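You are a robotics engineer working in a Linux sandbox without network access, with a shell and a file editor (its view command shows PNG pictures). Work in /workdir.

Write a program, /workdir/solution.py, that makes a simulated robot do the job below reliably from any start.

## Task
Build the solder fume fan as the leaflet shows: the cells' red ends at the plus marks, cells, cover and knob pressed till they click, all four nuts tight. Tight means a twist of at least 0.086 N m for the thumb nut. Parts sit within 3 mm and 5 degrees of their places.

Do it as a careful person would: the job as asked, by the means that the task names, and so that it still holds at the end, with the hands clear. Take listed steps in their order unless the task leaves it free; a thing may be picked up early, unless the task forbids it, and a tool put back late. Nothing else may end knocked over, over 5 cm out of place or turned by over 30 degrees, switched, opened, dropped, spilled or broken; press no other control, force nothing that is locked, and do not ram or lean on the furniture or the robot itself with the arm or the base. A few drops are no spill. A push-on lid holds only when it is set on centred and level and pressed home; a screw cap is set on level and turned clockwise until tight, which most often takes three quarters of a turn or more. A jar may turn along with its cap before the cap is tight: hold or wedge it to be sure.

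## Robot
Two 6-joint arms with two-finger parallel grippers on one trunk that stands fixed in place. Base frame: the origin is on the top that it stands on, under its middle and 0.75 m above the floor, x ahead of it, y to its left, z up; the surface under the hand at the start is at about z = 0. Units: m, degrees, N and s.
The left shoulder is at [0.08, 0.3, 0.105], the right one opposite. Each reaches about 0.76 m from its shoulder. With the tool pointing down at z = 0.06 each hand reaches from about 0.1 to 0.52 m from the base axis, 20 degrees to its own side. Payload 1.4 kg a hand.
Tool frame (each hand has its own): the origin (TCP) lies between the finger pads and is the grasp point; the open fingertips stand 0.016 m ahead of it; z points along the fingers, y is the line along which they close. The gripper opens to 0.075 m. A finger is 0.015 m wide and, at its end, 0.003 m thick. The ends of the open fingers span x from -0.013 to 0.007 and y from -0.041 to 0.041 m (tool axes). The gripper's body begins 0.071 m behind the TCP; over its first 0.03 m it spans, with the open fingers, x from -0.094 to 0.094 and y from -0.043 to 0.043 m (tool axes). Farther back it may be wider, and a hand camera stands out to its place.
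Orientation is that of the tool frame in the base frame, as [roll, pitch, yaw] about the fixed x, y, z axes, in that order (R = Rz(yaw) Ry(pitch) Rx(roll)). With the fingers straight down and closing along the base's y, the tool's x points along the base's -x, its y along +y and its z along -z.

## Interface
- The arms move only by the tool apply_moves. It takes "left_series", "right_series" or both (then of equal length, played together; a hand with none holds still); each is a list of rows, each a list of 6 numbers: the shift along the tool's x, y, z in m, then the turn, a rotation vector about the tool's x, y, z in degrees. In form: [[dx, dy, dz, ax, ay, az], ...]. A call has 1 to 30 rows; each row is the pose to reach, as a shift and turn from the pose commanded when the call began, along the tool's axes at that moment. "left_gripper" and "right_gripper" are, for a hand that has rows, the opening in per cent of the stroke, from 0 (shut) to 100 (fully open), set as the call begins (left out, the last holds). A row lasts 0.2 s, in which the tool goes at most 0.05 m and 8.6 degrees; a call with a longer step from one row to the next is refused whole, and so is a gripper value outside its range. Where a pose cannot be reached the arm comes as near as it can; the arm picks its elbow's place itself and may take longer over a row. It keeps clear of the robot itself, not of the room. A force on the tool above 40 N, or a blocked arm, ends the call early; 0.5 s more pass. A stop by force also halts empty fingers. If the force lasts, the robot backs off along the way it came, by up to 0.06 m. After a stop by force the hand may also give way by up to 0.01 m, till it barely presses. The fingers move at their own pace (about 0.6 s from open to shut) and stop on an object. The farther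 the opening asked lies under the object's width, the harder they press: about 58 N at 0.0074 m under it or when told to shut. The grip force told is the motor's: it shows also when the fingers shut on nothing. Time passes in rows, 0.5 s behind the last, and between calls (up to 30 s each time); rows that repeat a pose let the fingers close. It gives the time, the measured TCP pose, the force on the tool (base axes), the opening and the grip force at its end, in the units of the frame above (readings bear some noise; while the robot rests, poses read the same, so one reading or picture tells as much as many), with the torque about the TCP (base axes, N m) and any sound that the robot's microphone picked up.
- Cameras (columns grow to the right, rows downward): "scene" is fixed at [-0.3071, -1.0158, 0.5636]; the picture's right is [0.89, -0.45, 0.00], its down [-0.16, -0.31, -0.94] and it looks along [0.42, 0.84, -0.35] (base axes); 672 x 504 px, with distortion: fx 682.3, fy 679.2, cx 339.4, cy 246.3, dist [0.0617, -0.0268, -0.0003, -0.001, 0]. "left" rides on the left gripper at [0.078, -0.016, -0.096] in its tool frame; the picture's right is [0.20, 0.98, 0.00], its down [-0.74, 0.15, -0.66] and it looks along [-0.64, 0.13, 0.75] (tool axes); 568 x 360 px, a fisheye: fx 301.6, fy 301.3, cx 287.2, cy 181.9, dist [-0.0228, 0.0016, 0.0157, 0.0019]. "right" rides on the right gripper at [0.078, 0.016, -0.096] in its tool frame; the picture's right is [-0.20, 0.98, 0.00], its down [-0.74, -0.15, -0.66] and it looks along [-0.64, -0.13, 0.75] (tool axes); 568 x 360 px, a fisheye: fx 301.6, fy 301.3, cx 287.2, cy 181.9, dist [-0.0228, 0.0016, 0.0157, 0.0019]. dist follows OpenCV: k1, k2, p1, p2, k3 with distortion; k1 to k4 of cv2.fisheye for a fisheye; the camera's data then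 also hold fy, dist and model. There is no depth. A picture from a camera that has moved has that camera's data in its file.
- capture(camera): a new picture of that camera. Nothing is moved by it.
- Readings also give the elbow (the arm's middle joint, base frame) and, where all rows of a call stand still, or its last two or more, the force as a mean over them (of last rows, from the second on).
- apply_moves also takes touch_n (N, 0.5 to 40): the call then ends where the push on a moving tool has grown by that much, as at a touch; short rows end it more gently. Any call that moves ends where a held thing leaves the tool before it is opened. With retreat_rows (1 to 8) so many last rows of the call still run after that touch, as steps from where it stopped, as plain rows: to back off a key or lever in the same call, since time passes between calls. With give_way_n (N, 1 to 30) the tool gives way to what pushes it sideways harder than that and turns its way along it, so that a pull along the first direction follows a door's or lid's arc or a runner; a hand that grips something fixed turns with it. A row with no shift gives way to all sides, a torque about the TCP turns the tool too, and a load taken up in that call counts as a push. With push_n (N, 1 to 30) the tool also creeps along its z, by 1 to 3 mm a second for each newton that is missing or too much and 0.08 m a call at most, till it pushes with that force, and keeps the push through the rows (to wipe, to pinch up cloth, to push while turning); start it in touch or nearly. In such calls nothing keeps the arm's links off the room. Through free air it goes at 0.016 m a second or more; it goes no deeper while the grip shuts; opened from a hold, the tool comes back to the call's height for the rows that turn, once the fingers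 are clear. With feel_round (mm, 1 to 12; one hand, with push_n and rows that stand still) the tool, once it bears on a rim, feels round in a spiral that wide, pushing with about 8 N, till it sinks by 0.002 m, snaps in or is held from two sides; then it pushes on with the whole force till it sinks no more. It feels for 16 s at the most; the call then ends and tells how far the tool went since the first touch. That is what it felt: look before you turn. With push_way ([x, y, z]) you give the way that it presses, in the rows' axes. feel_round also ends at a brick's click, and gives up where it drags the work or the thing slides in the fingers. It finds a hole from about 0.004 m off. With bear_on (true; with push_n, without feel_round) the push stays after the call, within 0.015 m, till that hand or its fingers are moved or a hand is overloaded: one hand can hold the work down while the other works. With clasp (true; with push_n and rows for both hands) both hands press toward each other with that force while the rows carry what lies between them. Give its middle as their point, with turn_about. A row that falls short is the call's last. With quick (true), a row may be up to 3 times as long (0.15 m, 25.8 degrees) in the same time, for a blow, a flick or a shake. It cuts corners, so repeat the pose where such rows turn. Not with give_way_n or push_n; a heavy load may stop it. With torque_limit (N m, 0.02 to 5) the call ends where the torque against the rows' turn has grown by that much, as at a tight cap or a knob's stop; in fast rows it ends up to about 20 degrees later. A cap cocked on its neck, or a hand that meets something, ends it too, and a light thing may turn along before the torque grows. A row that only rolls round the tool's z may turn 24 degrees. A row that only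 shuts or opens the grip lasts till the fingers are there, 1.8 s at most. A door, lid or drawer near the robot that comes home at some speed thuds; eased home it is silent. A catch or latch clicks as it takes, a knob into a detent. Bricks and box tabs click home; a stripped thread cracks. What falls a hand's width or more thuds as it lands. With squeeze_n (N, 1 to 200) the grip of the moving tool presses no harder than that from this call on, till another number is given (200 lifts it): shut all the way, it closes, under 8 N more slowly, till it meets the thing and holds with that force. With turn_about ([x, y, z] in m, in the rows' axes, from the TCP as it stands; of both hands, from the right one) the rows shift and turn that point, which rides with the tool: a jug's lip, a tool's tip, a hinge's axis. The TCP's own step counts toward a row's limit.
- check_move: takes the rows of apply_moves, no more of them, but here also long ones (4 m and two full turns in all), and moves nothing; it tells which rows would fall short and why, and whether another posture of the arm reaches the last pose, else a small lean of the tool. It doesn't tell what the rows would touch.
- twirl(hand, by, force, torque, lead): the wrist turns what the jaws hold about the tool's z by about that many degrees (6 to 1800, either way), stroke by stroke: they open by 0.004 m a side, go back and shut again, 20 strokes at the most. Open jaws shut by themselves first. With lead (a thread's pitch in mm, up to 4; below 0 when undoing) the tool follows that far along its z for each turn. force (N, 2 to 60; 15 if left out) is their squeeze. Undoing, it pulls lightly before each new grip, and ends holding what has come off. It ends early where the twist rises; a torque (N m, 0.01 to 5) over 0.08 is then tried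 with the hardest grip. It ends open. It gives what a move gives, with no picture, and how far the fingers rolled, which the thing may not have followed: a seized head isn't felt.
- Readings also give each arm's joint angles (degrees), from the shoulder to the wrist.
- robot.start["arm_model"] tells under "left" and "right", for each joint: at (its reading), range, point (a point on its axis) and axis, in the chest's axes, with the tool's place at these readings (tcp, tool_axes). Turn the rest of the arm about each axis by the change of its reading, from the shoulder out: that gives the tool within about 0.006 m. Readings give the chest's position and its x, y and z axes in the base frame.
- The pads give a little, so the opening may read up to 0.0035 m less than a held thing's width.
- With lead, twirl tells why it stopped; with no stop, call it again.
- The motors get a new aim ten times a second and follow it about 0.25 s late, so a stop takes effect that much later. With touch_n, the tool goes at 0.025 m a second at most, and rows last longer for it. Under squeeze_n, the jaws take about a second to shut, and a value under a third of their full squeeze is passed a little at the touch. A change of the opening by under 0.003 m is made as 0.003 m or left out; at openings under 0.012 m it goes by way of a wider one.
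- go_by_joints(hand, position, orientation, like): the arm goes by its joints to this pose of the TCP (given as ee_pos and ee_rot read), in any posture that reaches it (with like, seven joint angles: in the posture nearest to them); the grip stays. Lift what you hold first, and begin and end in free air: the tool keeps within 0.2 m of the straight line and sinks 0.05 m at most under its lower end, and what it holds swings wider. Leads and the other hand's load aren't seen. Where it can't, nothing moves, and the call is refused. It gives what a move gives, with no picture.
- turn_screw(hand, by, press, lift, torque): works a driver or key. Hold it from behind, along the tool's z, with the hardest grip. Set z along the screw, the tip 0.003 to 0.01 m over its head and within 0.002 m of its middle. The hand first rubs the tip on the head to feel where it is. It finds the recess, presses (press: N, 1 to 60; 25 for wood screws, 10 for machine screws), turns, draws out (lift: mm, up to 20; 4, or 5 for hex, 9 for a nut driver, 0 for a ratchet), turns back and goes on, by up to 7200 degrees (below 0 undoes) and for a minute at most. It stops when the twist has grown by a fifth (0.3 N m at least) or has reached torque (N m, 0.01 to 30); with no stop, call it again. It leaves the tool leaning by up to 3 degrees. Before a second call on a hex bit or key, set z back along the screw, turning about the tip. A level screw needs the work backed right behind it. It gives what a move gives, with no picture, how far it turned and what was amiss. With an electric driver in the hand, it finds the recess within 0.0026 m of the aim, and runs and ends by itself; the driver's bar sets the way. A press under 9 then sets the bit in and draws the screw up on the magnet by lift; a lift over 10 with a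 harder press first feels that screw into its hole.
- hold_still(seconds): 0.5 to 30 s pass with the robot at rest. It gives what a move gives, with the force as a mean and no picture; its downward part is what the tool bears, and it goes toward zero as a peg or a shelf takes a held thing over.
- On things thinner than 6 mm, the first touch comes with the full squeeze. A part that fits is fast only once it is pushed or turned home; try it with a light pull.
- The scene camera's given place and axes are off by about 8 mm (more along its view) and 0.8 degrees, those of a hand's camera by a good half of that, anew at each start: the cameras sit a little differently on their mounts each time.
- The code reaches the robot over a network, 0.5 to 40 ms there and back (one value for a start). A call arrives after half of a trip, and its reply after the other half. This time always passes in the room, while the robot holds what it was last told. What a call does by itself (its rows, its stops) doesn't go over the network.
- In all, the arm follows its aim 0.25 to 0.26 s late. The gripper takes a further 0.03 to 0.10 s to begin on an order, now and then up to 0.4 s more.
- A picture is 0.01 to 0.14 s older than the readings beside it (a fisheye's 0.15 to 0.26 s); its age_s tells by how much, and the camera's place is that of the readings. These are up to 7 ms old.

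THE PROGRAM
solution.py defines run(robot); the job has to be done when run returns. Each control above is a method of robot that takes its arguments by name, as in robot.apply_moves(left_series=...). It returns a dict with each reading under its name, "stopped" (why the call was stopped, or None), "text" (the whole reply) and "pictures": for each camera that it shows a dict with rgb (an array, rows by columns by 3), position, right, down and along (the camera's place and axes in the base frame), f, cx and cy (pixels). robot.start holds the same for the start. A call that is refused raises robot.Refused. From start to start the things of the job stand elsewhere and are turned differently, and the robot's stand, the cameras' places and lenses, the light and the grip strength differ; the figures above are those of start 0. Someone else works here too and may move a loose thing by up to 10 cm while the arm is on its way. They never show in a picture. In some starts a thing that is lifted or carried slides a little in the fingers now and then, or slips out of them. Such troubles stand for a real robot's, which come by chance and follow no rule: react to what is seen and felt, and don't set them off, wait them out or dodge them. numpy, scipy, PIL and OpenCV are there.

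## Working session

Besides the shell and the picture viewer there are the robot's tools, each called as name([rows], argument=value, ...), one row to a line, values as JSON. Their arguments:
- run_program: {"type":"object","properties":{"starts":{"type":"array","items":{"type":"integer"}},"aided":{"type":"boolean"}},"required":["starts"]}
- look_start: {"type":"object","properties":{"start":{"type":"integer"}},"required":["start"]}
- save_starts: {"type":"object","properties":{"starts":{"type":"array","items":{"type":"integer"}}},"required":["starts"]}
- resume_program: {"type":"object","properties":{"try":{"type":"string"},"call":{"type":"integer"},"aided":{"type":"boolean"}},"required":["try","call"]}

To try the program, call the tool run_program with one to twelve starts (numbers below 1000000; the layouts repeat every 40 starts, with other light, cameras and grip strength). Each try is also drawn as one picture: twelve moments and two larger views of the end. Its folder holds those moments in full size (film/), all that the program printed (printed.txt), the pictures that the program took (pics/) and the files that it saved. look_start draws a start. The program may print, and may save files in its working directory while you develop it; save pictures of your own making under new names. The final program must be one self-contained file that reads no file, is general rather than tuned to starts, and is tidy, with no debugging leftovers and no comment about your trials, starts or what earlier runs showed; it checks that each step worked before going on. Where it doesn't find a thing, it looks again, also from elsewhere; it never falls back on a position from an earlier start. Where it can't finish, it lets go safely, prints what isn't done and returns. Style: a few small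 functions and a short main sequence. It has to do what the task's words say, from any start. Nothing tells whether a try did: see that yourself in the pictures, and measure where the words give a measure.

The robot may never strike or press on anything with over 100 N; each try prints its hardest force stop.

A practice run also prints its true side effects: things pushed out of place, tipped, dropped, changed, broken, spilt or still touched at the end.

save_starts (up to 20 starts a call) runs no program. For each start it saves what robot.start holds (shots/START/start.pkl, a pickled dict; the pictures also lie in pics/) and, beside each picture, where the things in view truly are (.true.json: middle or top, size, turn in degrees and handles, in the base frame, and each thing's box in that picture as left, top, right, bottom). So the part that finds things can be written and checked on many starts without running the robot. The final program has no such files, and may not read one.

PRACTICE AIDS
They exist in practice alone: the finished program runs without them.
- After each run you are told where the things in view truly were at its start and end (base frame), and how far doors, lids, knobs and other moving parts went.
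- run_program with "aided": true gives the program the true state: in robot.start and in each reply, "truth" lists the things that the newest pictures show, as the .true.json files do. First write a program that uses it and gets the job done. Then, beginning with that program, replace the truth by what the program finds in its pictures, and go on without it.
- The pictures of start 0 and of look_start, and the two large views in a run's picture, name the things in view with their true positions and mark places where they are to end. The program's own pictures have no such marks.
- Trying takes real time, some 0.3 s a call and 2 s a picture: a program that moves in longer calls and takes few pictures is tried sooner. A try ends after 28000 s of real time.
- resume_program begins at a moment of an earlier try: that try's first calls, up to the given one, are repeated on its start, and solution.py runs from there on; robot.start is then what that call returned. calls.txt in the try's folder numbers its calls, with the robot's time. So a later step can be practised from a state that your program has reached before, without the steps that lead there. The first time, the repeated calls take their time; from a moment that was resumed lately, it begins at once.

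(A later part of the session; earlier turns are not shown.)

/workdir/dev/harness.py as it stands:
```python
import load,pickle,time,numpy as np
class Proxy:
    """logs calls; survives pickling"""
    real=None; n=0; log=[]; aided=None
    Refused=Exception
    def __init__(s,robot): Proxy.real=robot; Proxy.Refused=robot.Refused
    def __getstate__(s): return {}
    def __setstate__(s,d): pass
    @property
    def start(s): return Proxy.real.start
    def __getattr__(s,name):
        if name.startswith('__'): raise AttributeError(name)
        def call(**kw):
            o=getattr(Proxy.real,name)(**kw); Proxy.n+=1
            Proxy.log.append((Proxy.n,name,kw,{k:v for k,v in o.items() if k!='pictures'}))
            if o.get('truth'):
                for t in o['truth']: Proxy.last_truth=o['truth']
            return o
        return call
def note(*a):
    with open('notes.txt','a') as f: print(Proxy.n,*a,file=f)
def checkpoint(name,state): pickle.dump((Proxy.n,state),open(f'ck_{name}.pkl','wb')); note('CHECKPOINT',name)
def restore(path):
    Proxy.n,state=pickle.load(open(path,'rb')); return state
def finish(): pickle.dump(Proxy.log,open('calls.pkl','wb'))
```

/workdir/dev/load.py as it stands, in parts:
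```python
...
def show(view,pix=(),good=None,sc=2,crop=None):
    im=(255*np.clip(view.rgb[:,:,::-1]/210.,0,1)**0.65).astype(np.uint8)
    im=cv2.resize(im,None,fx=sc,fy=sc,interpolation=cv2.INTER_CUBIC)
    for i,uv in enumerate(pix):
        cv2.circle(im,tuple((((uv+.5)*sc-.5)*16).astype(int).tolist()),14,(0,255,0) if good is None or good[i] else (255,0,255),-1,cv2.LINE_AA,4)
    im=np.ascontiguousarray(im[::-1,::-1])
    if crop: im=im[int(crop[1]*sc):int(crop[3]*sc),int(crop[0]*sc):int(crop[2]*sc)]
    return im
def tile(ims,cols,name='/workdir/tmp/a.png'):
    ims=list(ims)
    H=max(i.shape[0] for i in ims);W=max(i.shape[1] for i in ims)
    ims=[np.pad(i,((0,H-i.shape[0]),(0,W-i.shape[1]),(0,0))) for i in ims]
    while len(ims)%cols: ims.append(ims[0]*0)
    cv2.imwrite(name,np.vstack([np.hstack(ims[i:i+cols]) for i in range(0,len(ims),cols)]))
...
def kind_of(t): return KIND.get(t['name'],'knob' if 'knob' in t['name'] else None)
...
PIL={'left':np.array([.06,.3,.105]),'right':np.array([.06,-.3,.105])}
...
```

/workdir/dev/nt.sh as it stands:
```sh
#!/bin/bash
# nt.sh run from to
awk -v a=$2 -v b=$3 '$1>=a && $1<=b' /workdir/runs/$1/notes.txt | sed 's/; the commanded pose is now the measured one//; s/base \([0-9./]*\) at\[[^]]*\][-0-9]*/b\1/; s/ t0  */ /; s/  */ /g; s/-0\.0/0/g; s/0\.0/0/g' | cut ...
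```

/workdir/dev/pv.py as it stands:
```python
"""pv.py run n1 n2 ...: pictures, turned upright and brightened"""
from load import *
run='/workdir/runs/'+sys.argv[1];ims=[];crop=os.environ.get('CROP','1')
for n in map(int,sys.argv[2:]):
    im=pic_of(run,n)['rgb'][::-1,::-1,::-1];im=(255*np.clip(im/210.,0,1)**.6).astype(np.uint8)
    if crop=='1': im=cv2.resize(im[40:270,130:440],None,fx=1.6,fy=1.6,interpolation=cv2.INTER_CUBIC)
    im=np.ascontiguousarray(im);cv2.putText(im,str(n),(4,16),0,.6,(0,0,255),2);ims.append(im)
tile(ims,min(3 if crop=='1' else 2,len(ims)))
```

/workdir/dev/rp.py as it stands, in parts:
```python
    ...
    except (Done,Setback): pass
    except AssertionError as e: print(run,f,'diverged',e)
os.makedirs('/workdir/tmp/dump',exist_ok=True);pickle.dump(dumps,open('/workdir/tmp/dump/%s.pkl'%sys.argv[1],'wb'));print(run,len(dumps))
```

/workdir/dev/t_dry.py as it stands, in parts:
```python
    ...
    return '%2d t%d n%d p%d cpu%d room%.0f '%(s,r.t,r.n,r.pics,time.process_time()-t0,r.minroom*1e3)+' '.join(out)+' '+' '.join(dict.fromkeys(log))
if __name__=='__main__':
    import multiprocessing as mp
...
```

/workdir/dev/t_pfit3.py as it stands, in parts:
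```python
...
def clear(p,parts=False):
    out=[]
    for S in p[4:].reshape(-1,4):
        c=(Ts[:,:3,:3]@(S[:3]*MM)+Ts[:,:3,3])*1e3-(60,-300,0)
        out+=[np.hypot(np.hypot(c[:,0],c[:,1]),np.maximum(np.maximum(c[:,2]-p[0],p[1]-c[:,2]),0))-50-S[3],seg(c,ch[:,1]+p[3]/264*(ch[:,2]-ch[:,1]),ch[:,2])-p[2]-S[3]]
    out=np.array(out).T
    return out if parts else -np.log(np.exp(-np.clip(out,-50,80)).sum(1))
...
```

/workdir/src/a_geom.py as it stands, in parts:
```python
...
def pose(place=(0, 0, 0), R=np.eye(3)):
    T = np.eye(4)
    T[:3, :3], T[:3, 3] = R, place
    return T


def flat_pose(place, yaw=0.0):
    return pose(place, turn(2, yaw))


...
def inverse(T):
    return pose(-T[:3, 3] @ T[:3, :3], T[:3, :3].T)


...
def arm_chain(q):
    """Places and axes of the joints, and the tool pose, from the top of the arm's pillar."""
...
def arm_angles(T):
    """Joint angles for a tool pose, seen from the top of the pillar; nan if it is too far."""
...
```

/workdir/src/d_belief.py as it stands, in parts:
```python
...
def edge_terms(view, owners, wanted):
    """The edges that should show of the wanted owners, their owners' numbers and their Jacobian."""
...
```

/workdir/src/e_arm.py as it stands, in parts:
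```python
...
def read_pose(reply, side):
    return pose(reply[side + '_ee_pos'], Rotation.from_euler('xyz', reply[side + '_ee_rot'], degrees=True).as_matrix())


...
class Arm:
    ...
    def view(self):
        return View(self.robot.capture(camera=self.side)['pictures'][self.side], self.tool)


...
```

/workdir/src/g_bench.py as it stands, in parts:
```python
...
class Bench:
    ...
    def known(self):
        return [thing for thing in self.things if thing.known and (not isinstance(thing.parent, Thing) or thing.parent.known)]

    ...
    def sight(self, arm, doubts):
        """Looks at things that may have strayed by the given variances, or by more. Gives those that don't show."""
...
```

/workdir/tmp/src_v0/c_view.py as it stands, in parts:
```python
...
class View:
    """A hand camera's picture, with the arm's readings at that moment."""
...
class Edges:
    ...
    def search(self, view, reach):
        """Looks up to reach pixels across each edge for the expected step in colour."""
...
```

```bash
cd /workdir/dev; sed -i "s/^run='/RUN='/; s/(run+'/(RUN+'/g; s/print(run,/print(RUN,/g" rp.py; time python rp.py $(cd ../runs; ls -d 027*); ls -la ../tmp/dump; python - <<'EOF'
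import pickle
d=pickle.load(open('/workdir/tmp/dump/027_start0.pkl','rb'))
print([t for t in d[362]['truth'] if 'filter' in t['name']])
L=pickle.load(open('/workdir/runs/027_start18/calls.pkl','rb'))
for l in L[100:178]:
    for t in l[3].get('truth') or []:
        if ('cover' in t['name'] or 'base' in t['name']) and l[1]=='capture': print(l[0],t['name'][-5:],t['centre'],t['yaw'],t.get('foot_top_z'))
print(L[110][3].keys())
EOF
```

```text
/workdir/runs/027_start15 68
/workdir/runs/027_start0 277
/workdir/runs/027_start18 103
/workdir/runs/027_start2 82
/workdir/runs/027_start24 269
/workdir/runs/027_start3 75
/workdir/runs/027_start37 258
/workdir/runs/027_start5 101
total 344580
drwxr-xr-x 2 agent agent     4096 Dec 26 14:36 .
drwxr-xr-x 5 agent agent     4096 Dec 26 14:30 ..
-rw-r--r-- 1 agent agent 79277736 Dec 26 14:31 027_start0.pkl
-rw-r--r-- 1 agent agent 19450432 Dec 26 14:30 027_start15.pkl
-rw-r--r-- 1 agent agent 29489557 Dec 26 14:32 027_start18.pkl
-rw-r--r-- 1 agent agent 23470418 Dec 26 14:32 027_start2.pkl
-rw-r--r-- 1 agent agent 76940173 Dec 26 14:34 027_start24.pkl
-rw-r--r-- 1 agent agent 21452798 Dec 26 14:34 027_start3.pkl
-rw-r--r-- 1 agent agent 73815848 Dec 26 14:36 027_start37.pkl
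-rw-r--r-- 1 agent agent 28928534 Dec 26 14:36 027_start5.pkl
[{'name': 'filter frame', 'centre': [0.15, -0.083, 0.056], 'size': [0.06, 0.06, 0.012], 'yaw': -79.0, 'tilt': 0, 'foot_top_z': [0.05, 0.062]}, {'name': 'carbon filter', 'centre': [0.148, -0.083, 0.07], 'size': [0.039, 0.039, 0.009], 'yaw': 10.0, 'tilt': 2, 'foot_top_z': [0.064, 0.075]}]
101  base [0.167, 0.035, 0.037] 177.0 [0.0, 0.073]
101 cover [0.208, 0.025, 0.052] 177.0 [0.039, 0.064]
103  base [0.167, 0.035, 0.037] 177.0 [0.0, 0.073]
103 cover [0.205, 0.025, 0.05] 177.0 [0.038, 0.062]
105  base [0.167, 0.035, 0.037] 177.0 [0.0, 0.073]
105 cover [0.205, 0.026, 0.05] 177.0 [0.038, 0.062]
118  base [0.167, 0.035, 0.037] 177.0 [0.0, 0.073]
118 cover [0.219, -0.179, 0.043] -150.0 [0.03, 0.055]
124  base [0.167, 0.035, 0.037] 177.0 [0.0, 0.073]
124 cover [0.219, -0.18, 0.012] -150.0 [0.0, 0.024]
126  base [0.167, 0.035, 0.037] 177.0 [0.0, 0.073]
126 cover [0.219, -0.18, 0.012] -150.0 [0.0, 0.024]
128  base [0.167, 0.035, 0.037] 177.0 [0.0, 0.073]
128 cover [0.219, -0.18, 0.012] -150.0 [0.0, 0.024]
131  base [0.167, 0.035, 0.037] 177.0 [0.0, 0.073]
131 cover [0.219, -0.18, 0.04] -150.0 [0.028, 0.052]
134  base [0.167, 0.035, 0.037] 177.0 [0.0, 0.073]
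134 cover [0.206, 0.025, 0.071] 177.0 [0.059, 0.083]
136  base [0.167, 0.035, 0.037] 177.0 [0.0, 0.073]
136 cover [0.207, 0.026, 0.052] 177.0 [0.04, 0.064]
149  base [0.167, 0.036, 0.037] 177.0 [0.0, 0.073]
149 cover [0.219, -0.18, 0.043] -150.0 [0.03, 0.055]
155  base [0.167, 0.036, 0.037] 177.0 [0.0, 0.073]
155 cover [0.218, -0.18, 0.012] -150.0 [0.0, 0.024]
157  base [0.167, 0.036, 0.037] 177.0 [0.0, 0.073]
157 cover [0.218, -0.18, 0.012] -150.0 [0.0, 0.024]
159  base [0.167, 0.036, 0.037] 177.0 [0.0, 0.073]
159 cover [0.218, -0.18, 0.012] -150.0 [0.0, 0.024]
162  base [0.167, 0.036, 0.037] 177.0 [0.0, 0.073]
162 cover [0.218, -0.18, 0.039] -150.0 [0.027, 0.052]
165  base [0.167, 0.036, 0.037] 177.0 [0.0, 0.073]
165 cover [0.207, 0.024, 0.069] 177.0 [0.057, 0.081]
167  base [0.167, 0.036, 0.037] 177.0 [0.0, 0.073]
167 cover [0.206, 0.025, 0.051] 177.0 [0.038, 0.063]
177  base [0.166, 0.035, 0.037] 177.0 [0.0, 0.073]
177 cover [0.206, 0.025, 0.028] 177.0 [0.016, 0.04]
dict_keys(['stopped', 'text', 't', 'left_ee_pos', 'left_ee_rot', 'left_ft_force', 'left_mean force', 'left_torque', 'left_finger_gap', 'left_grasp_force', 'left_joint angles', 'left_elbow', 'right_ee_pos', 'right_ee_rot', 'right_ft_force', 'right_mean force', 'right_torque', 'right_finger_gap', 'right_grasp_force', 'right_joint angles', 'right_elbow', "right joints allow a turn about the tool's z of", 'chest position', 'chest axes', 'truth'])
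real	6m47.748s
user	12m51.005s
sys	0m3.041s
```

```bash
cd /workdir; df -h . | tail -1; for s in 0 2 3 5 15 18 24 37; do echo "$s: $(grep -A1 'heard snap' runs/027_start$s/notes.txt | grep move | awk '{printf "%s/%s/%s ", $4,$6,$9}')"; done; cd dev; python - <<'EOF'
from load import *
L=pickle.load(open('/workdir/runs/027_start18/calls.pkl','rb'))
for n in [*range(106,116),*range(137,147),*range(168,175)]:
    r=L[n-1][3];print(n,r['right_ee_pos'],r['right_ee_rot'],r['right_mean force'],r['right_torque'])
print(L[172][3]['text'])
EOF
python pv.py 027_start18 105 136 167 177
```

```text
/dev/vda        252G  4.3G   77G   6% /
0: -22.0/-1.8/7.6] -22.0/-2.7/7.7] -22.0/-1.0/15.0] -28.0/-3.5/14.1] 
2: -16.0/-1.4/6.9] -16.0/1.5/10.2] -28.0/-2.1/13.2] -22.0/-2.8/13.6] 
3: -10.0/1.0/5.6] -16.0/1.2/10.8] -28.0/-1.9/13.5] -22.0/-2.2/13.6] 
5: -16.0/-1.0/7.5] -16.0/1.3/10.6] -28.0/-1.6/14.0] -22.0/-2.9/14.3] 
15: -16.0/-1.5/7.7] -10.0/1.5/6.0] -22.0/-1.2/11.6] -22.0/-2.3/16.1] 
18: -16.0/-1.9/8.4] -16.0/-2.2/9.4] -28.0/-1.9/14.6] -28.0/-2.8/12.4] 
24: -16.0/-1.2/6.9] -22.0/-1.7/9.9] -16.0/-1.1/13.3] -28.0/-2.3/14.0] 
37: -16.0/-2.4/9.0] -16.0/-1.4/6.5] -28.0/-2.3/10.3] -28.0/-3.1/17.0] 
106 [0.1998, 0.033, 0.0606] [176.3, -0.8, 173.8] [0.02, 1.37, 0.81] [-0.01, 0.02, 0.0]
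107 [0.2, 0.0337, 0.0477] [176.3, -0.8, 173.8] [0.38, 0.8, 2.81] [-0.16, -0.05, 0.0]
108 [0.1995, 0.034, 0.0473] [176.2, -0.9, 173.9] [2.76, 3.61, 6.99] [-0.29, -0.03, 0.03]
109 [0.1994, 0.0341, 0.0466] [176.0, -1.2, 173.9] [2.05, 2.16, 10.06] [-0.31, -0.11, -0.04]
110 [0.1988, 0.034, 0.0464] [175.4, -1.0, 173.9] [0.94, 0.53, 11.4] [-0.36, -0.09, 0.05]
111 [0.1986, 0.0341, 0.046] [175.3, -1.1, 174.0] [1.14, 0.63, 14.74] [-0.49, -0.21, 0.01]
112 [0.1986, 0.034, 0.0456] [174.9, -1.0, 174.0] [-0.11, -1.58, 16.44] [-0.58, -0.25, 0.03]
113 [0.1984, 0.034, 0.0454] [174.8, -1.0, 174.0] [0.67, -1.33, 19.74] [-0.72, -0.24, 0.01]
114 [0.1986, 0.034, 0.0449] [174.8, -1.0, 173.9] [0.54, -0.51, 23.43] [-0.95, -0.37, 0.0]
115 [0.1983, 0.034, 0.0446] [174.6, -1.0, 174.0] [0.66, -1.18, 25.94] [-1.09, -0.23, 0.0]
137 [0.2001, 0.0337, 0.0615] [176.0, -1.1, 174.0] [0.66, 0.3, 0.73] [-0.01, 0.04, 0.02]
138 [0.2008, 0.0336, 0.048] [176.0, -1.0, 173.9] [0.26, 0.54, 4.16] [-0.18, -0.13, -0.01]
139 [0.2009, 0.0334, 0.0477] [175.6, -1.0, 173.9] [-0.75, -0.34, 5.09] [-0.26, -0.07, -0.02]
140 [0.2005, 0.0337, 0.047] [175.5, -1.1, 173.9] [1.75, 2.03, 10.28] [-0.37, -0.09, -0.04]
141 [0.2003, 0.0337, 0.0467] [175.0, -1.1, 173.9] [0.33, -0.57, 11.38] [-0.35, -0.06, 0.0]
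142 [0.1999, 0.0339, 0.0464] [175.0, -1.2, 173.9] [1.4, 1.58, 15.43] [-0.57, -0.25, -0.01]
143 [0.1996, 0.034, 0.046] [174.8, -1.1, 174.0] [1.52, 0.96, 18.41] [-0.67, -0.23, -0.01]
144 [0.1993, 0.034, 0.0458] [174.3, -0.9, 174.0] [1.11, -0.16, 21.35] [-0.76, -0.04, 0.02]
145 [0.1992, 0.0339, 0.0456] [174.0, -0.9, 174.0] [0.33, -1.91, 23.6] [-1.01, -0.33, 0.05]
146 [0.1997, 0.0336, 0.0453] [174.0, -1.0, 174.0] [-0.21, -0.97, 26.41] [-1.14, -0.33, 0.01]
168 [0.1996, 0.0338, 0.0605] [176.4, -1.2, 173.9] [-0.15, -0.25, 0.04] [-0.02, 0.02, 0.02]
169 [0.1999, 0.0343, 0.0476] [176.3, -1.1, 173.9] [1.57, 2.65, 4.4] [-0.19, -0.08, 0.02]
170 [0.1994, 0.0346, 0.0473] [176.2, -1.1, 173.9] [2.22, 3.37, 7.86] [-0.3, -0.13, 0.04]
171 [0.1988, 0.0344, 0.0468] [175.5, -0.9, 173.9] [0.37, -0.73, 8.52] [-0.25, -0.08, 0.04]
172 [0.1986, 0.0343, 0.0464] [175.4, -1.0, 174.0] [2.08, 1.32, 13.07] [-0.31, -0.11, 0.01]
173 [0.1987, 0.0339, 0.0457] [175.5, -1.0, 174.0] [2.11, 2.7, 15.6] [-0.94, -0.05, 0.06]
174 [0.1993, 0.0335, 0.0469] [175.9, -1.0, 173.9] [-1.75, -3.03, -0.3] [-0.18, -0.05, 0.0]
t: 295.7
left_ee_pos: [0.2776, 0.377, 0.1593]
left_ee_rot: [178.9, 2.7, -164.9]
left_ft_force: [1.2, -0.2, -0.4]
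left_mean force: [0.44, 0.13, -0.02]
left_torque: [0.02, -0.01, 0.02]
left_finger_gap: 0.0227
left_grasp_force: 0.1
left_joint angles: [-18.2, -1.5, 0.0, 97.9, 80.9, 90.9, -3.2]
left_elbow: [0.0719, 0.304, 0.369]
right_ee_pos: [0.1987, 0.0339, 0.0457]
right_ee_rot: [175.5, -1.0, 174.0]
right_ft_force: [1.8, 1.8, 14.6]
right_mean force: [2.11, 2.7, 15.6]
right_torque: [-0.94, -0.05, 0.06]
right_finger_gap: 0.057
right_grasp_force: 58.9
right_joint angles: [59.8, 21.6, 0.0, 97.3, 57.4, 87.3, 66.0]
right_elbow: [0.1191, -0.199, 0.3501]
right joints allow a turn about the tool's z of: [50.0, -190.0]
chest position: [0.0001, 0.0001, 0.1051]
chest axes: [[1.0, 0.0, 0.0001], [0.0, 1.0, 0.0], [-0.0001, 0.0, 1.0]]
heard: snap
```

View /workdir/tmp/a.png

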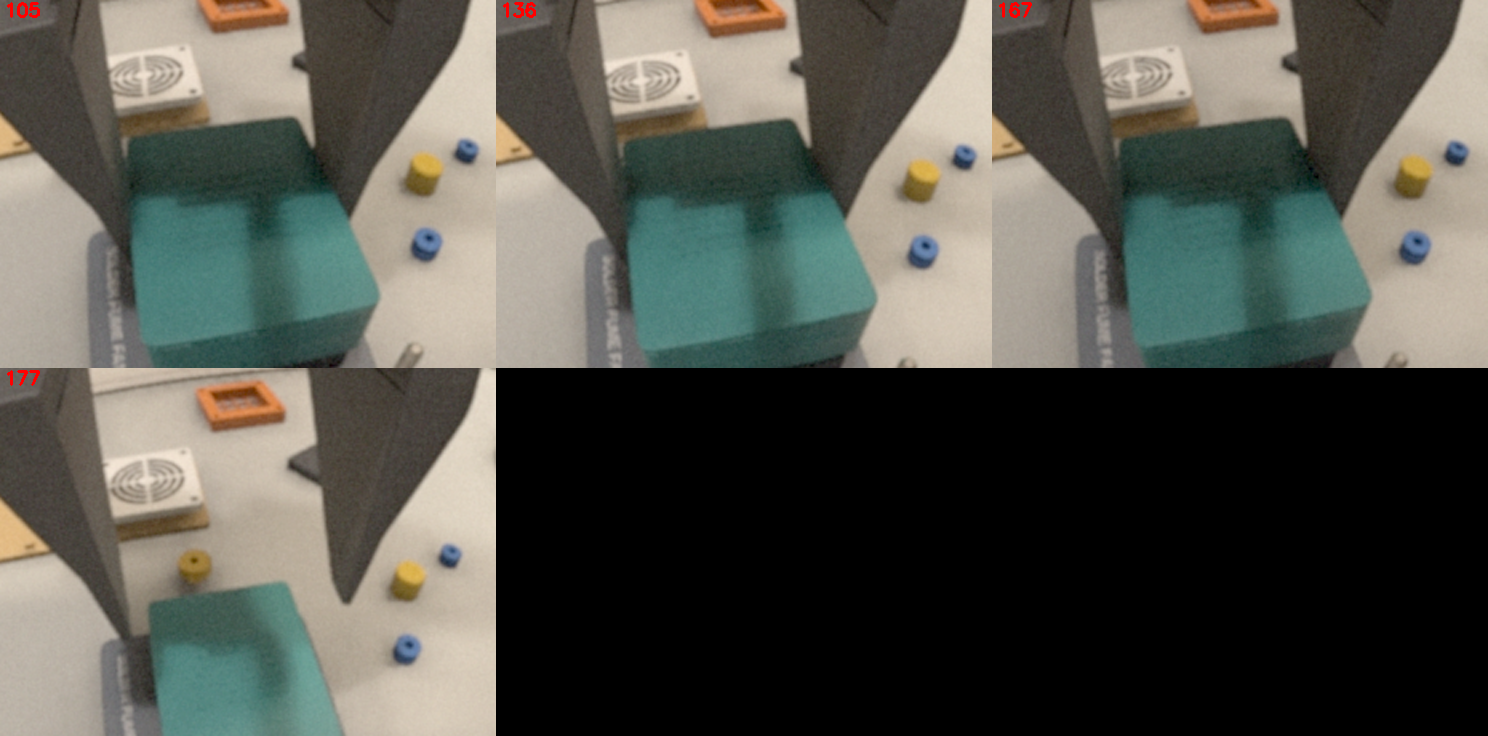

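```bash
cd /workdir/dev; cat > t_stiff.py <<'EOF'
from load import *
X=[];Y=[];S=[]
for run_ in sorted(glob.glob('/workdir/runs/027*')):
    L=pickle.load(open(run_+'/calls.pkl','rb'));st=pickle.load(open(run_+'/start.pkl','rb'))
    cmd={s:read_pose(st,s) for s in PIL}
    for n,name,kw,r in L:
        if name!='apply_moves': continue
        s='left' if 'left_series' in kw else 'right';row=kw[s+'_series'][-1]
        cmd[s]=cmd[s]@pose(row[:3],Rotation.from_rotvec(row[3:],degrees=True).as_matrix());T=read_pose(r,s)
        if r['stopped'] or any('reach' in k for k in r): cmd[s]=T;continue
        P=inverse(pose(PIL[s]));q=arm_angles(P@T);qc=arm_angles(P@cmd[s])
        if s+'_mean force' not in r: continue
        pl,ax,E=arm_chain(q);F=np.array(r[s+'_mean force']);M=np.array(r[s+'_torque'])
        tau=np.cross(ax,E[:3,3]-pl)@F+ax@M
        X.append(np.radians(q-qc));Y.append(tau);S.append((run_[-2:]+s[0],np.linalg.norm(F)))
X=np.array(X);Y=np.array(Y);big=np.array([s[1]>5 for s in S])
for j in range(6):
    k=(X[big,j]@Y[big,j])/(X[big,j]@X[big,j]);print(j,k,np.std(Y[big,j]),np.std(Y[big,j]-k*X[big,j]),'free dq',np.degrees(X[~big,j].mean()),np.degrees(X[~big,j].std()))
for key in sorted({s[0] for s in S}):
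    m=big&np.array([s[0]==key for s in S])
    if m.sum()>5: print(key,m.sum(),(X[m]*Y[m]).sum(0)/(X[m]**2).sum(0))
EOF
python t_stiff.py
```

```text
0 20.98058590911652 0.22140112199140838 0.20614931787387283 free dq -0.02912032687083556 0.1987534924110889
1 94.48820894251361 1.5475064777612877 1.0884982881879124 free dq -0.11247299036345929 0.3348542150036708
2 93.17559227416928 1.5636257251592707 1.0112070916361688 free dq -0.09098163050735805 0.4330957761239452
3 -6.501821083062123 0.8155096671865499 0.8249024600415912 free dq 0.10225043175203292 0.3738920332876334
4 9.496692142623074 0.10113379359387191 0.0907973445087119 free dq -0.004317902109081208 0.1809712642525661
5 -1.389367302934623 0.09442539021629505 0.09436492248082512 free dq -0.013654089103990193 0.20740068185779545
15l 9 [-35.44  21.73 101.76 -26.15  -4.9  -30.5 ]
15r 12 [ 42.28  80.18  93.37   0.74 -24.67  10.94]
18l 12 [ 55.57  76.48  72.    -3.09 -17.9  -13.21]
18r 26 [60.72 89.48 89.27  3.58 25.23 -9.6 ]
24l 17 [54.26 89.24 96.91 -7.61 14.13  7.29]
24r 55 [  7.88 106.23 142.31 -17.82  -4.57   3.57]
37l 19 [  7.85 132.25 106.27 -24.44  -0.78  -6.98]
37r 39 [ 53.37 107.61 105.48 -13.64  11.73   2.96]
t0l 55 [ 16.9   98.13  75.06 -29.13   7.09   0.34]
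t0r 12 [-28.93  82.66  91.48  -0.24  14.85  26.44]
t2l 10 [ 35.47 100.97  90.38  -6.56   0.74   1.41]
t2r 17 [ 63.45 112.59  99.79  -8.58  15.52  -2.77]
t3l 8 [ 26.73 100.81  93.04  -1.61   1.01   1.82]
t3r 10 [ 57.34  99.25 109.88  -9.86  11.51   0.04]
t5l 11 [ -0.48  72.44  92.97  -7.48  -6.52 -10.12]
t5r 19 [67.98 91.23 91.99 -6.99 13.46 -7.95]
```

```bash
cd /workdir/dev; sed -i 's/tau=np.cross(ax,E\[:3,3\]-pl)@F+ax@M/tau=np.cross(ax,E[:3,3]-pl)@F+ax@M;Z.append((np.cross(ax,E[:3,3]-pl)@F,ax@M,q,F,n))/; s/^X=\[\];/Z=[];X=[];/' t_stiff.py; cat >> t_stiff.py <<'EOF'
A=np.array([z[0] for z in Z]);B=np.array([z[1] for z in Z])
for j in range(6):
    D=np.c_[A[big,j],B[big,j],np.ones(big.sum())];c=np.linalg.lstsq(D,np.degrees(X[big,j]),rcond=None)[0];print(j,c,np.degrees(X[big,j]).std(),(np.degrees(X[big,j])-D@c).std())
for z,x,y,s in zip(Z,X,Y,S):
    if s[0]=='18r' and 105<z[4]<116 or s[0]=='t0r' and 105<z[4]<144 and s[1]>3: print(s[0],z[4],np.degrees(x),y,z[3])
EOF
python t_stiff.py | tail -27
```

```text
3 [-0.1   4.86  1.03] 1.2975369221488104 0.9238022571325991
4 [ 0.86  0.3  -0.02] 0.2673649695515363 0.22840912439750247
5 [-0.3   1.97  0.01] 0.19588799876423915 0.1835120708451988
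t0r 107 [-0.02 -0.47 -0.55  0.88  0.12 -0.  ] [-0.1  -0.72 -0.25  0.4  -0.05  0.05] [-0.61 -1.33  3.19]
t0r 108 [-0.07 -0.91 -1.4   2.09  0.07  0.03] [ 0.01 -2.22 -2.24 -0.16  0.02 -0.03] [0.6  0.92 8.34]
t0r 109 [-0.12 -1.46 -2.17  3.24  0.09  0.11] [-0.02 -3.5  -3.64 -0.35  0.09 -0.08] [ 1.22  1.68 13.03]
t0r 110 [-0.18 -2.54 -2.18  3.82  0.11  0.25] [ 0.07 -3.24 -2.88  0.65 -0.04 -0.01] [-0.23  0.47 14.67]
t0r 111 [-0.13 -0.92  0.44 -0.26  0.09  0.25] [ 0.18  0.87  2.32  1.26 -0.23  0.17] [-3.98 -4.25 -2.49]
t0r 116 [-0.16 -0.66  0.73 -0.13  0.12  0.02] [ 1.07  1.2   2.26  2.29 -0.03  0.46] [-8.94 -4.91 -1.75]
t0r 118 [-0.26  0.33 -0.45  0.22  0.3   0.21] [-0.69 -0.71 -1.17 -1.   -0.02 -0.21] [4.01 1.72 0.84]
t0r 122 [-0.21 -0.04  0.34  0.05  0.2   0.29] [ 0.34  1.03  1.81  1.52 -0.08  0.29] [-5.33 -3.82 -0.94]
t0r 124 [-0.14  0.09  0.33 -0.01  0.13  0.11] [ 0.14  0.71  0.92  0.62 -0.07  0.16] [-2.25 -1.7  -1.07]
t0r 139 [-0.2  -0.59 -1.24  1.55 -0.01  0.06] [ 0.18 -1.77 -1.97 -0.32 -0.12  0.08] [0.93 3.35 5.77]
t0r 140 [ 0.01 -1.05 -1.81  2.45 -0.4   0.05] [ 0.36 -2.88 -3.25 -0.54 -0.26  0.15] [1.48 5.62 9.37]
t0r 141 [-0.02 -2.15 -1.79  2.88 -0.45  0.05] [ 0.46 -3.5  -3.24  0.02 -0.22  0.07] [ 0.4   4.41 12.19]
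t0r 142 [ 0.18 -2.64 -2.29  3.79 -0.75  0.05] [ 0.43 -3.93 -3.03  0.54 -0.25  0.02] [-0.29  2.72 14.09]
t0r 143 [-0.02 -0.94  0.41 -0.33 -0.35  0.14] [-0.28  0.29  1.17  0.84 -0.05 -0.07] [-0.67 -3.69 -0.13]
18r 106 [ 0.14 -0.56  0.54 -0.39 -0.31 -0.02] [ 0.18 -0.31 -0.52 -0.26  0.16 -0.06] [0.02 1.37 0.81]
18r 107 [ 0.14 -0.66 -0.26  0.51 -0.31  0.  ] [-0.01 -0.89 -0.83 -0.08  0.02 -0.04] [0.38 0.8  2.81]
18r 108 [ 0.14 -1.03 -1.02  1.6  -0.17  0.07] [-0.39 -2.39 -2.8  -0.81  0.05 -0.16] [2.76 3.61 6.99]
18r 109 [-0.05 -1.42 -1.66  2.57  0.19  0.21] [-0.42 -3.37 -3.07 -0.43  0.11 -0.17] [ 2.05  2.16 10.06]
18r 110 [ 0.03 -2.47 -1.56  2.88  0.25  0.16] [-0.19 -3.65 -2.77  0.07  0.2  -0.01] [ 0.94  0.53 11.4 ]
18r 111 [-0.05 -2.91 -2.23  3.95  0.39  0.29] [-0.28 -4.74 -3.58  0.08  0.18 -0.06] [ 1.14  0.63 14.74]
18r 112 [-0.09 -3.73 -2.4   4.54  0.46  0.34] [-0.15 -5.1  -3.18  0.72  0.19  0.05] [-0.11 -1.58 16.44]
18r 113 [-0.08 -4.32 -2.95  5.59  0.5   0.34] [-0.4  -6.13 -4.05  0.69  0.19  0.  ] [ 0.67 -1.33 19.74]
18r 114 [-0.14 -4.81 -3.58  6.7   0.5   0.29] [-0.25 -7.28 -5.01  0.67  0.23 -0.05] [ 0.54 -0.51 23.43]
18r 115 [-0.14 -5.51 -3.95  7.59  0.59  0.39] [-0.38 -7.91 -5.28  0.97  0.34 -0.05] [ 0.66 -1.18 25.94]
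```

```bash
cd /workdir/dev; cat > dv.py <<'EOF'
"""helpers on dumps"""
import load
from load import *
_D={}
def dump(r):
    if r not in _D: _D.clear();_D[r]=pickle.load(open('/workdir/tmp/dump/%s.pkl'%r,'rb'))
    return _D[r]
def open_at(r,n):
    d=dump(r)[n];b=pickle.loads(d['bench']);arm=[a for a in b.arms if a.side==d['side']][0]
    j=json.load(open(d['pic'][:-3]+'json'));j['rgb']=np.ascontiguousarray(cv2.imread(d['pic'])[:,:,::-1]);arm.view=lambda:View(j,arm.tool)
    return b,arm,{b.things[k]:v for k,v in d['doubts'].items()},d
def overlay(b,arm,txt='',sc=2.4,crop=(140,50,430,260)):
    v=b.view;owners=[arm.tool]+b.known();e,o,J=edge_terms(v,owners,owners);e.search(v,np.full(len(o),2.))
    im=np.ascontiguousarray(show(v,e.pixels,(e.strength*(abs(e.offset)<1.3))>.5,sc,crop));cv2.putText(im,txt,(4,16),0,.55,(0,0,255),2);return im
def true_of(d,b,thing):
    """the truth's centre of a thing in the frame of the true base"""
    tr=[t for t in d['truth'] if kind_of(t)];base=[t for t in tr if kind_of(t)=='base'];ts=[t for t in tr if kind_of(t)==thing.kind]
    if not base or not ts: return None
    B=flat_pose((*base[0]['centre'][:2],0),base[0]['yaw']);mid=np.mean([s.centre for s in SOLIDS[thing.kind][:1]],0)*(0,0,1)
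    mine=act(inverse(b.base.T)@thing.T,mid);t=min(ts,key=lambda t:np.linalg.norm(act(inverse(B),np.array(t['centre']))-mine))
    return (mine-act(inverse(B),np.array(t['centre'])))*1e3,t['tilt']
if __name__=='__main__':
    ims=[]
    for n in map(int,sys.argv[2:]):
        b,arm,db,d=open_at(sys.argv[1],n);b.sight(arm,db);t=list(db)[0]
        ims.append(overlay(b,arm,'%d %s %.2f'%(n,t.kind,b.view.scores[t][0]),*eval(os.environ.get('Z','()'))));print(n,d['where'],b.belief.x[t.block]*[1e3,1e3,1e3,57,57,57],true_of(d,b,t))
    tile(ims,min(2,len(ims)))
EOF
python dv.py 027_start0 346 357 360 362
```

```text
346 approach [ 0.6   0.49 -0.09 -0.02 -0.43 -0.14] (array([-0.28, -1.52, -1.09]), 0)
357 pick [-0.41 -0.05 -0.02 -0.    0.12 -0.05] (array([-0.38, -1.48, -1.01]), 0)
360 enter [-0.46 -0.04 -0.04  0.03  0.68 -0.07] (array([ 0.08,  0.83, -0.04]), 1)
362 enter [ 1.25 -0.02  0.19 -0.06 -8.73  0.14] (array([-0.3 , -1.31, -1.55]), 2)
```

View /workdir/tmp/a.png

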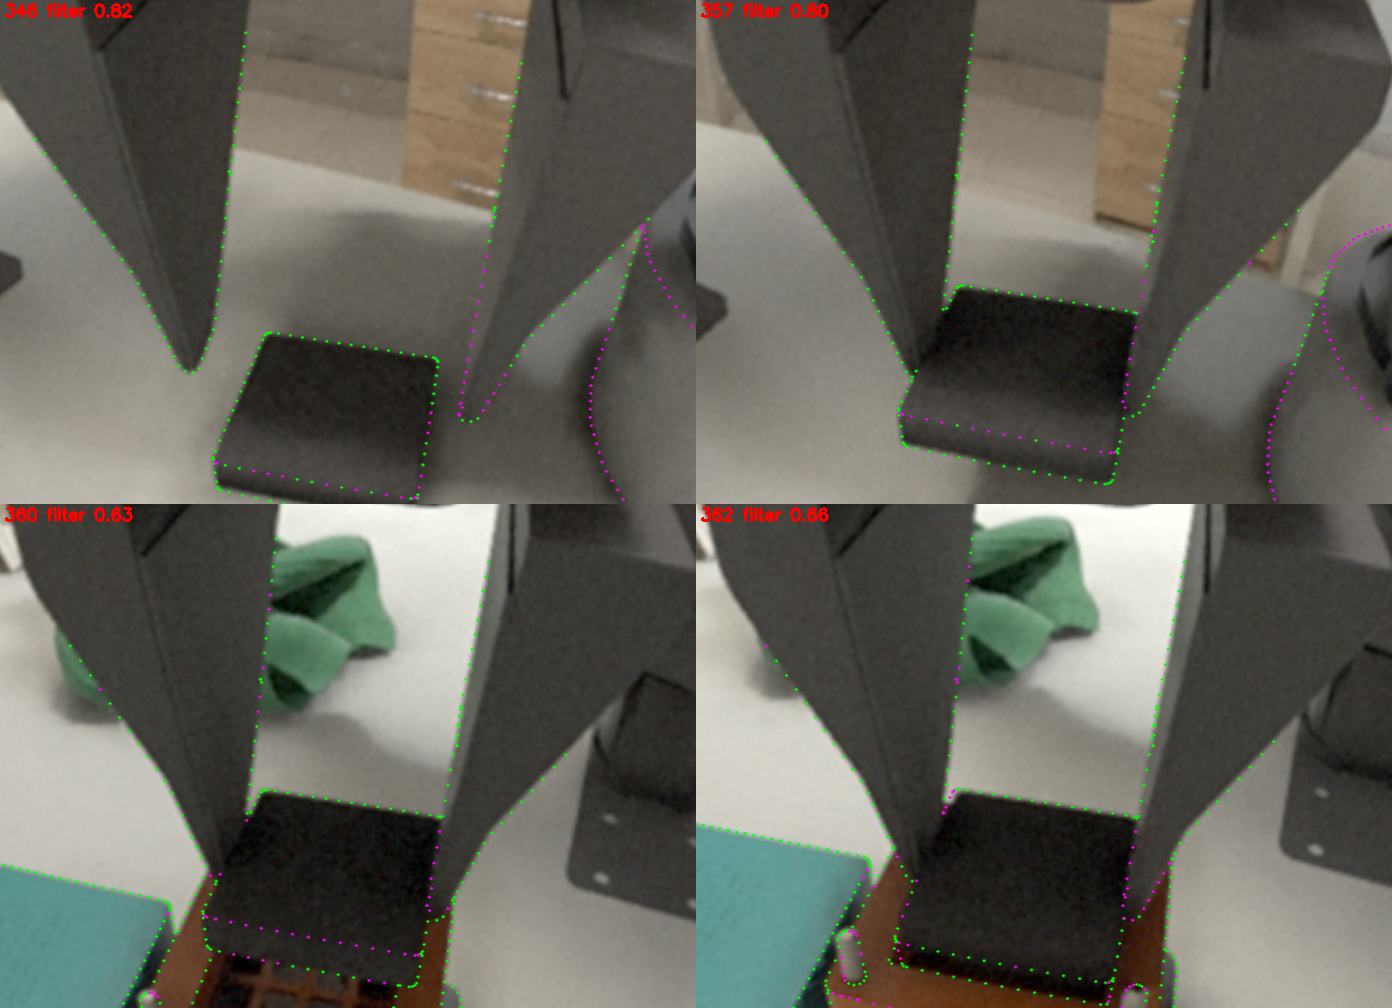

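```bash
cd /workdir; grep -h "left the tool" runs/027*/notes.txt | sed 's/.*@//' | sort | uniq -c; dev/nt.sh 027_start18 286 308 150; dev/nt.sh 027_start15 168 196 150;  dev/nt.sh 027_start15 268 300 150; grep -h "grip 10.5" runs/027*/notes.txt | awk '{printf "%s/%s ",$6,$7}'
```

```text
      1 try_step,mount,finish,press_home,move,glide,send
      1 try_step,mount,pick,approach,bring,travel,glide,send
      1 try_step,mount,pick,glide,send
     24 try_step,mount,pick,grip,send
286 t484 move 14.0 h 16.0 [0.2, 1.3, 1.2] gap 11.9
287 t487 move -4.0 h -0.2 [-0.4, -0.8, 4.1] gap 11.9
288 t488 move -2.2 h -0.1 [0, 0.1, 1.1] gap 11.9
289 t489 grip 17.8 -> 17.8 0N
291 finish l f0.97 spacer 0.90/36 on[16.6 33.1 16.2] y75 t0.4 b0.86/394 
291 STEP 6 spacer cpu 96 rss 297
291 choose left at[ 257.6 -120.2 0.1]-2 lean 0 head -122 ideal 5.3
294 approach l f0.98 spacer 0.98/45 at[ 257.7 -120.4 0.1]-1 
296 approach l f0.74 spacer 0.92/49 at[ 257.9 -120.3 0.1]-1 
298 approach l f0.60 spacer 0.83/50 at[ 257.8 -120.4 0.1]-2 
300 approach l f0.61 spacer 0.86/50 at[ 257.8 -120.3 0.1]-2 lastmiss[2.0 2.4 0.4|0 0 0]
302 approach l f0.60 spacer 0.79/50 at[ 257.9 -120.2 0.1]-2 lastmiss[1.5 1.9 1.2|0 0 0.1]
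304 approach l f0.61 spacer 0.86/50 at[ 257.8 -120.1 0.2]-2 lastmiss[0.8 1.3 1.3|0 0 -0.1]
305 t508 !! Setback: the left hand was stopped (stopped in row 1 (left hand): the held thing left the tool). @try_step,mount,pick,grip,send
305 t508 choose left at[ 257.8 -120.1 0.2]-2 lean 0 head -122 ideal 5.3
306 t512 !! Setback: the left hand was stopped (stopped in row 1 (left hand): the held thing left the tool). @try_step,mount,pick,approach,bring,trave
306 t512 choose left at[ 257.8 -120.1 0.2]-2 lean 0 head -17 ideal 5.3
308 t522 heard thud F [-5.1 10. -2.5]
171 approach l f0.96 spacer 0.96/45 at[147.9 3.5 0. ]-1 
173 approach l f0.96 spacer 0.93/47 at[148. 3.6 0.1]-1 
175 approach l f0.84 spacer 0.90/48 at[147.7 3.7 0.2]-1 
177 approach l f0.85 spacer 0.93/48 at[147.8 3.8 0.3]-0 lastmiss[-0.9 0.9 0|0 0 0.6]
178 t305 !! Setback: the left hand was stopped (stopped in row 5 (left hand): the held thing left the tool). @try_step,mount,pick,grip,send
178 t305 choose left at[147.8 3.8 0.3]-0 lean 10 head -75 ideal 2.0
180 t312 heard thud F [ 0.3 -0.6 0.4]
181 approach l f0.95 spacer 0.97/45 at[148.2 2.1 0.3]0 
183 approach l f0.96 spacer 0.87/47 at[148.2 2.2 0.4]0 
185 approach l f0.86 spacer 0.92/48 at[148. 2.4 0.6]1 
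186 t318 !! Setback: the left hand was stopped (stopped in row 5 (left hand): the held thing left the tool). @try_step,mount,pick,grip,send
186 t318 choose left at[148. 2.4 0.6]1 lean 10 head -75 ideal 2.0
189 approach l f0.96 spacer 0.97/45 at[146.6 5. 0.7]1 
191 approach l f0.97 spacer 0.93/47 at[146.6 5.3 0.8]1 
193 approach l f0.91 spacer 0.96/48 at[146.4 5.7 1. ]2 
194 t331 !! Setback: the left hand was stopped (stopped in row 2 (left hand): the held thing left the tool). @try_step,mount,pick,grip,send
194 t331 choose left at[146.4 5.7 1. ]2 lean 10 head -73 ideal 2.0
196 t339 heard thud F [ 0.7 -0.3 0.1]
270 found spacer at[ 94.8 -197.9 -0. ]-0
270 choose right at[ 94.8 -197.9 -0. ]-0 lean 0 head 30 ideal 5.1
273 t480 !! Setback: no way leads to a pose. @try_step,mount,pick,approach,bring,travel
273 t480 choose right at[ 94.8 -197.9 -0. ]-0 lean 0 head 135 ideal 5.1
278 t499 !! Setback: no way leads to a pose. @try_step,mount,pick,approach,bring,travel
278 t499 choose right at[ 94.8 -197.9 -0. ]-0 lean 0 head -15 ideal 5.1
284 t526 !! Setback: no way leads to a pose. @try_step,mount,pick,approach,bring,travel
284 t526 choose right at[ 94.8 -197.9 -0. ]-0 lean 0 head 165 ideal 5.1
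290 t553 !! Setback: no way leads to a pose. @try_step,mount,pick,approach,bring,travel
290 t553 choose right at[ 94.8 -197.9 -0. ]-0 lean 0 head 15 ideal 5.1
294 t570 !! Setback: no way leads to a pose. @try_step,mount,pick,approach,bring,travel
294 t570 choose right at[ 94.8 -197.9 -0. ]-0 lean -10 head 45 ideal 5.1
298 t582 !! Setback: no way leads to a pose. @try_step,mount,pick,approach,bring,travel
298 t582 !! Giving up: the spacer could not be fitted. @carry_out
300 t586 !! Not done: spacer, spacer, fan, frame, filter, guard, nut, nut, nut, nut. 
11.2/6N 11.5/6N 11.5/6N 11.2/5N 11.2/6N 11.2/5N 10.9/6N 11.2/6N 10.1/0N 10.5/30N 11.1/6N 11.1/8N 11.8/16N 11.2/5N 11.2/4N 11.1/5N 11.2/6N 11.1/6N 11.2/5N 11.2/5N 11.0/5N 11.6/6N 11.0/5N 11.3/5N 13.6/0N 11.3/3N 11.0/5N 11.2/6N 11.0/5N 11.5/7N 
```

```bash
cd /workdir; grep -n "" runs/027_start3/notes.txt | sed -n '2p' | cut -c1-100; head -1 runs/027_start3/notes.txt;  grep -h "^36 .*stock" runs/027*/notes.txt | grep -c MISSING; dev/nt.sh 027_start5 250 320 150; grep -n "spacer" dev/xp.py | head -20; ls tmp/src_v0
```

```text
2:36 t53 STEP 0 cell cpu 43 rss 297
36 t53 stock base:at[254.2 -11.1   0.3]-95 trunk:at[ 1.4 -1.9 -0. ]2 cover:at[ 295.5 -177.5   -0.1]94 fan:at[471.1  89.8  -0. ]12 frame:at[472.6 -22.3   0. ]3 guard:at[376.4  35.6  13. ]3 cell:at[353.1 133.5  14.1]-87 cell:at[391.4 134.3  13.9]93 filter:at[153.6 -36.2   0. ]-3 nut:at[95.9 41.8 -0. ]1 nut:at[229.6 100.6   0. ]-0 nut:at[171.9 146.8  -0.1]-0 nut:at[254.9 204.3   0. ]0 knob:at[398.  -51.5  -0.1]1 spacer:at[380.5 -94.8   0. ]-2 spacer:at[152.2  21.6  -0. ]-0 spacer:at[ 455.9 -172.4   -0. ]0 spacer:MISSING
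1
252 found spacer at[ 296.5 -107.4 -0. ]-0
252 choose right at[71.4 -2.8 -0.1]-2 lean -10 head -32 ideal 5.0
259 approach r f1.00 spacer 0.98/43 at[71.3 -3.1 -0.1]-2 
260 t463 !! Setback: the right hand was stopped (right hand out of reach, approached as far as the arm can). @try_step,mount,pick,approach,glide,send
260 t463 choose left at[71.3 -3.1 -0.1]-2 lean -10 head 28 ideal 5.0
264 approach l f0.90 spacer 0.98/45 at[71.6 -2.7 -0.1]-2 
266 approach l f0.94 spacer 0.96/48 at[71.5 -3. -0. ]-2 
268 approach l f0.85 spacer 0.98/49 at[71.6 -2.7 0. ]-2 
270 approach l f0.84 spacer 0.94/51 at[71.7 -2.8 0.1]-1 lastmiss[-0.3 1.5 -3.3|0 0 -0.2]
271 t484 grip 10.5 -> 11.0 5N
273 pick l f0.90 spacer 0.97/32 in[-0.2 0.1 -0.6|0.1 0.5 0] 
273 !! Setback: the spacer needs another grip. @try_step,mount,__init__
273 aside spacer
276 put_aside l f0.90 spacer 0.99/32 in[-0.1 0.1 -0.8|0.1 0.1 0] 
278 t499 grip 17.8 -> 18.0 0N
279 t500 choose left at[337.7 -0.5 0. ]-15 lean 0 head -15 ideal 5.0
282 approach l f0.90 spacer 0.99/46 at[337.5 -1.3 0. ]-15 
284 approach l f0.90 spacer 1.00/49 at[337.4 -1.3 0. ]-15 
286 approach l f0.83 spacer 0.98/50 at[337.4 -1.3 0.1]-14 
288 approach l f0.79 spacer 0.99/50 at[337.3 -1.3 0.2]-14 lastmiss[0.2 0.6 -3.9|0 0 0.5]
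289 t515 grip 10.5 -> 11.5 7N
291 pick l f0.95 spacer 0.95/33 in[0.2 0.1 -0.1|0.1 -0.8 0] 
294 enter l f0.81 spacer 0.58/33 in[0.2 0.1 -0.3|0.1 -1.1 0] b00/0 
296 enter l f0.68 spacer 0.62/33 in[0.2 0.1 -0.3|0.1 -1.7 0] b0.90/314 
298 enter l f0.70 spacer 0.66/33 in[0.1 0.1 -0.3|0.1 -2.1 0] b0.90/308 lastmiss[0.8 0.3 0|0 0 0]
300 enter l f0.66 spacer 0.61/34 in[0.1 0.1 -0.3|0.2 -2.5 0] b00/0 lastmiss[0.8 0.5 0|0 0 0]
301 t532 move 50 h 54.6 [0.7, -0.5, 1.0] gap 11.5
303 enter l f0.71 spacer 0.67/33 in[0.1 0.1 -0.2|0.2 -2.5 0] b0.92/305 lastmiss[0.4 0.4 0|0 0 0]
304 t537 move 50 h 55.0 [-0.4, 0.4, -0.2] gap 11.5
306 enter l f0.69 spacer 0.60/34 in[0.1 0.1 -0.3|0.2 -2.8 0] b00/0 lastmiss[-0.2 -0.3 0|0 0 0]
307 t542 move 50 h 52.6 [-1.4, 2.7, -0.5] gap 12.0
308 t544 move 32.0 h 34.6 [0.1, -2.2, 0.6] gap 12.0
309 t546 move 14.0 h 17.7 [0.1, 0.2, 0.6] gap 12.0
310 t548 move -4.0 h 1.5 [0.6, 0.2, 0.2] gap 12.0
311 t550 move -0.5 h 1.7 [1.3, -0.6, 0.5] gap 12.0
312 t551 grip 17.8 -> 18.0 0N
314 finish l f0.83 spacer 0.84/38 on[ 17.2 -17.1 16.3] y45 t0.6 b0.90/365 
314 STEP 7 spacer cpu 104 rss 296
314 choose right at[ 297. -107.2 0. ]-0 lean -10 head -75 ideal 0.9
318 approach r f1.00 spacer 00/0 at[ 297. -107.2 0. ]-0 LOST 
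318 !! Setback: the spacer is not where it should be. @try_step,mount,pick,approach,require
318 find spacer
28:    arm.grip({'spacer':.0105,'filter':.036}.get(thing.kind,0),rows=4,squeeze_n=200);state(arm,'shut',arm.reply[arm.side+'_grasp_force'])
75:JOB=[('cell',S(*(HOLDER+BAYS[0]),27),.012),('cell',S(*(HOLDER+BAYS[1]),27),.012),('knob',S(*SHAFT,18),.0096),('cover',S(*HOLDER,16),.020)]+[('spacer',S(*(STACK+h),16),.057) for h in HOLES]+[('fan',S(*STACK,25),.048),('frame',S(*STACK,50),.023),('filter',S(*STACK,52),.010),('guard',S(*STACK,62),.011)]+[('nut',S(*(STACK+h),67),.006) for h in HOLES]
a_geom.py
b_shapes.py
c_view.py
d_belief.py
e_arm.py
f_find.py
g_bench.py
h_plan.py
```

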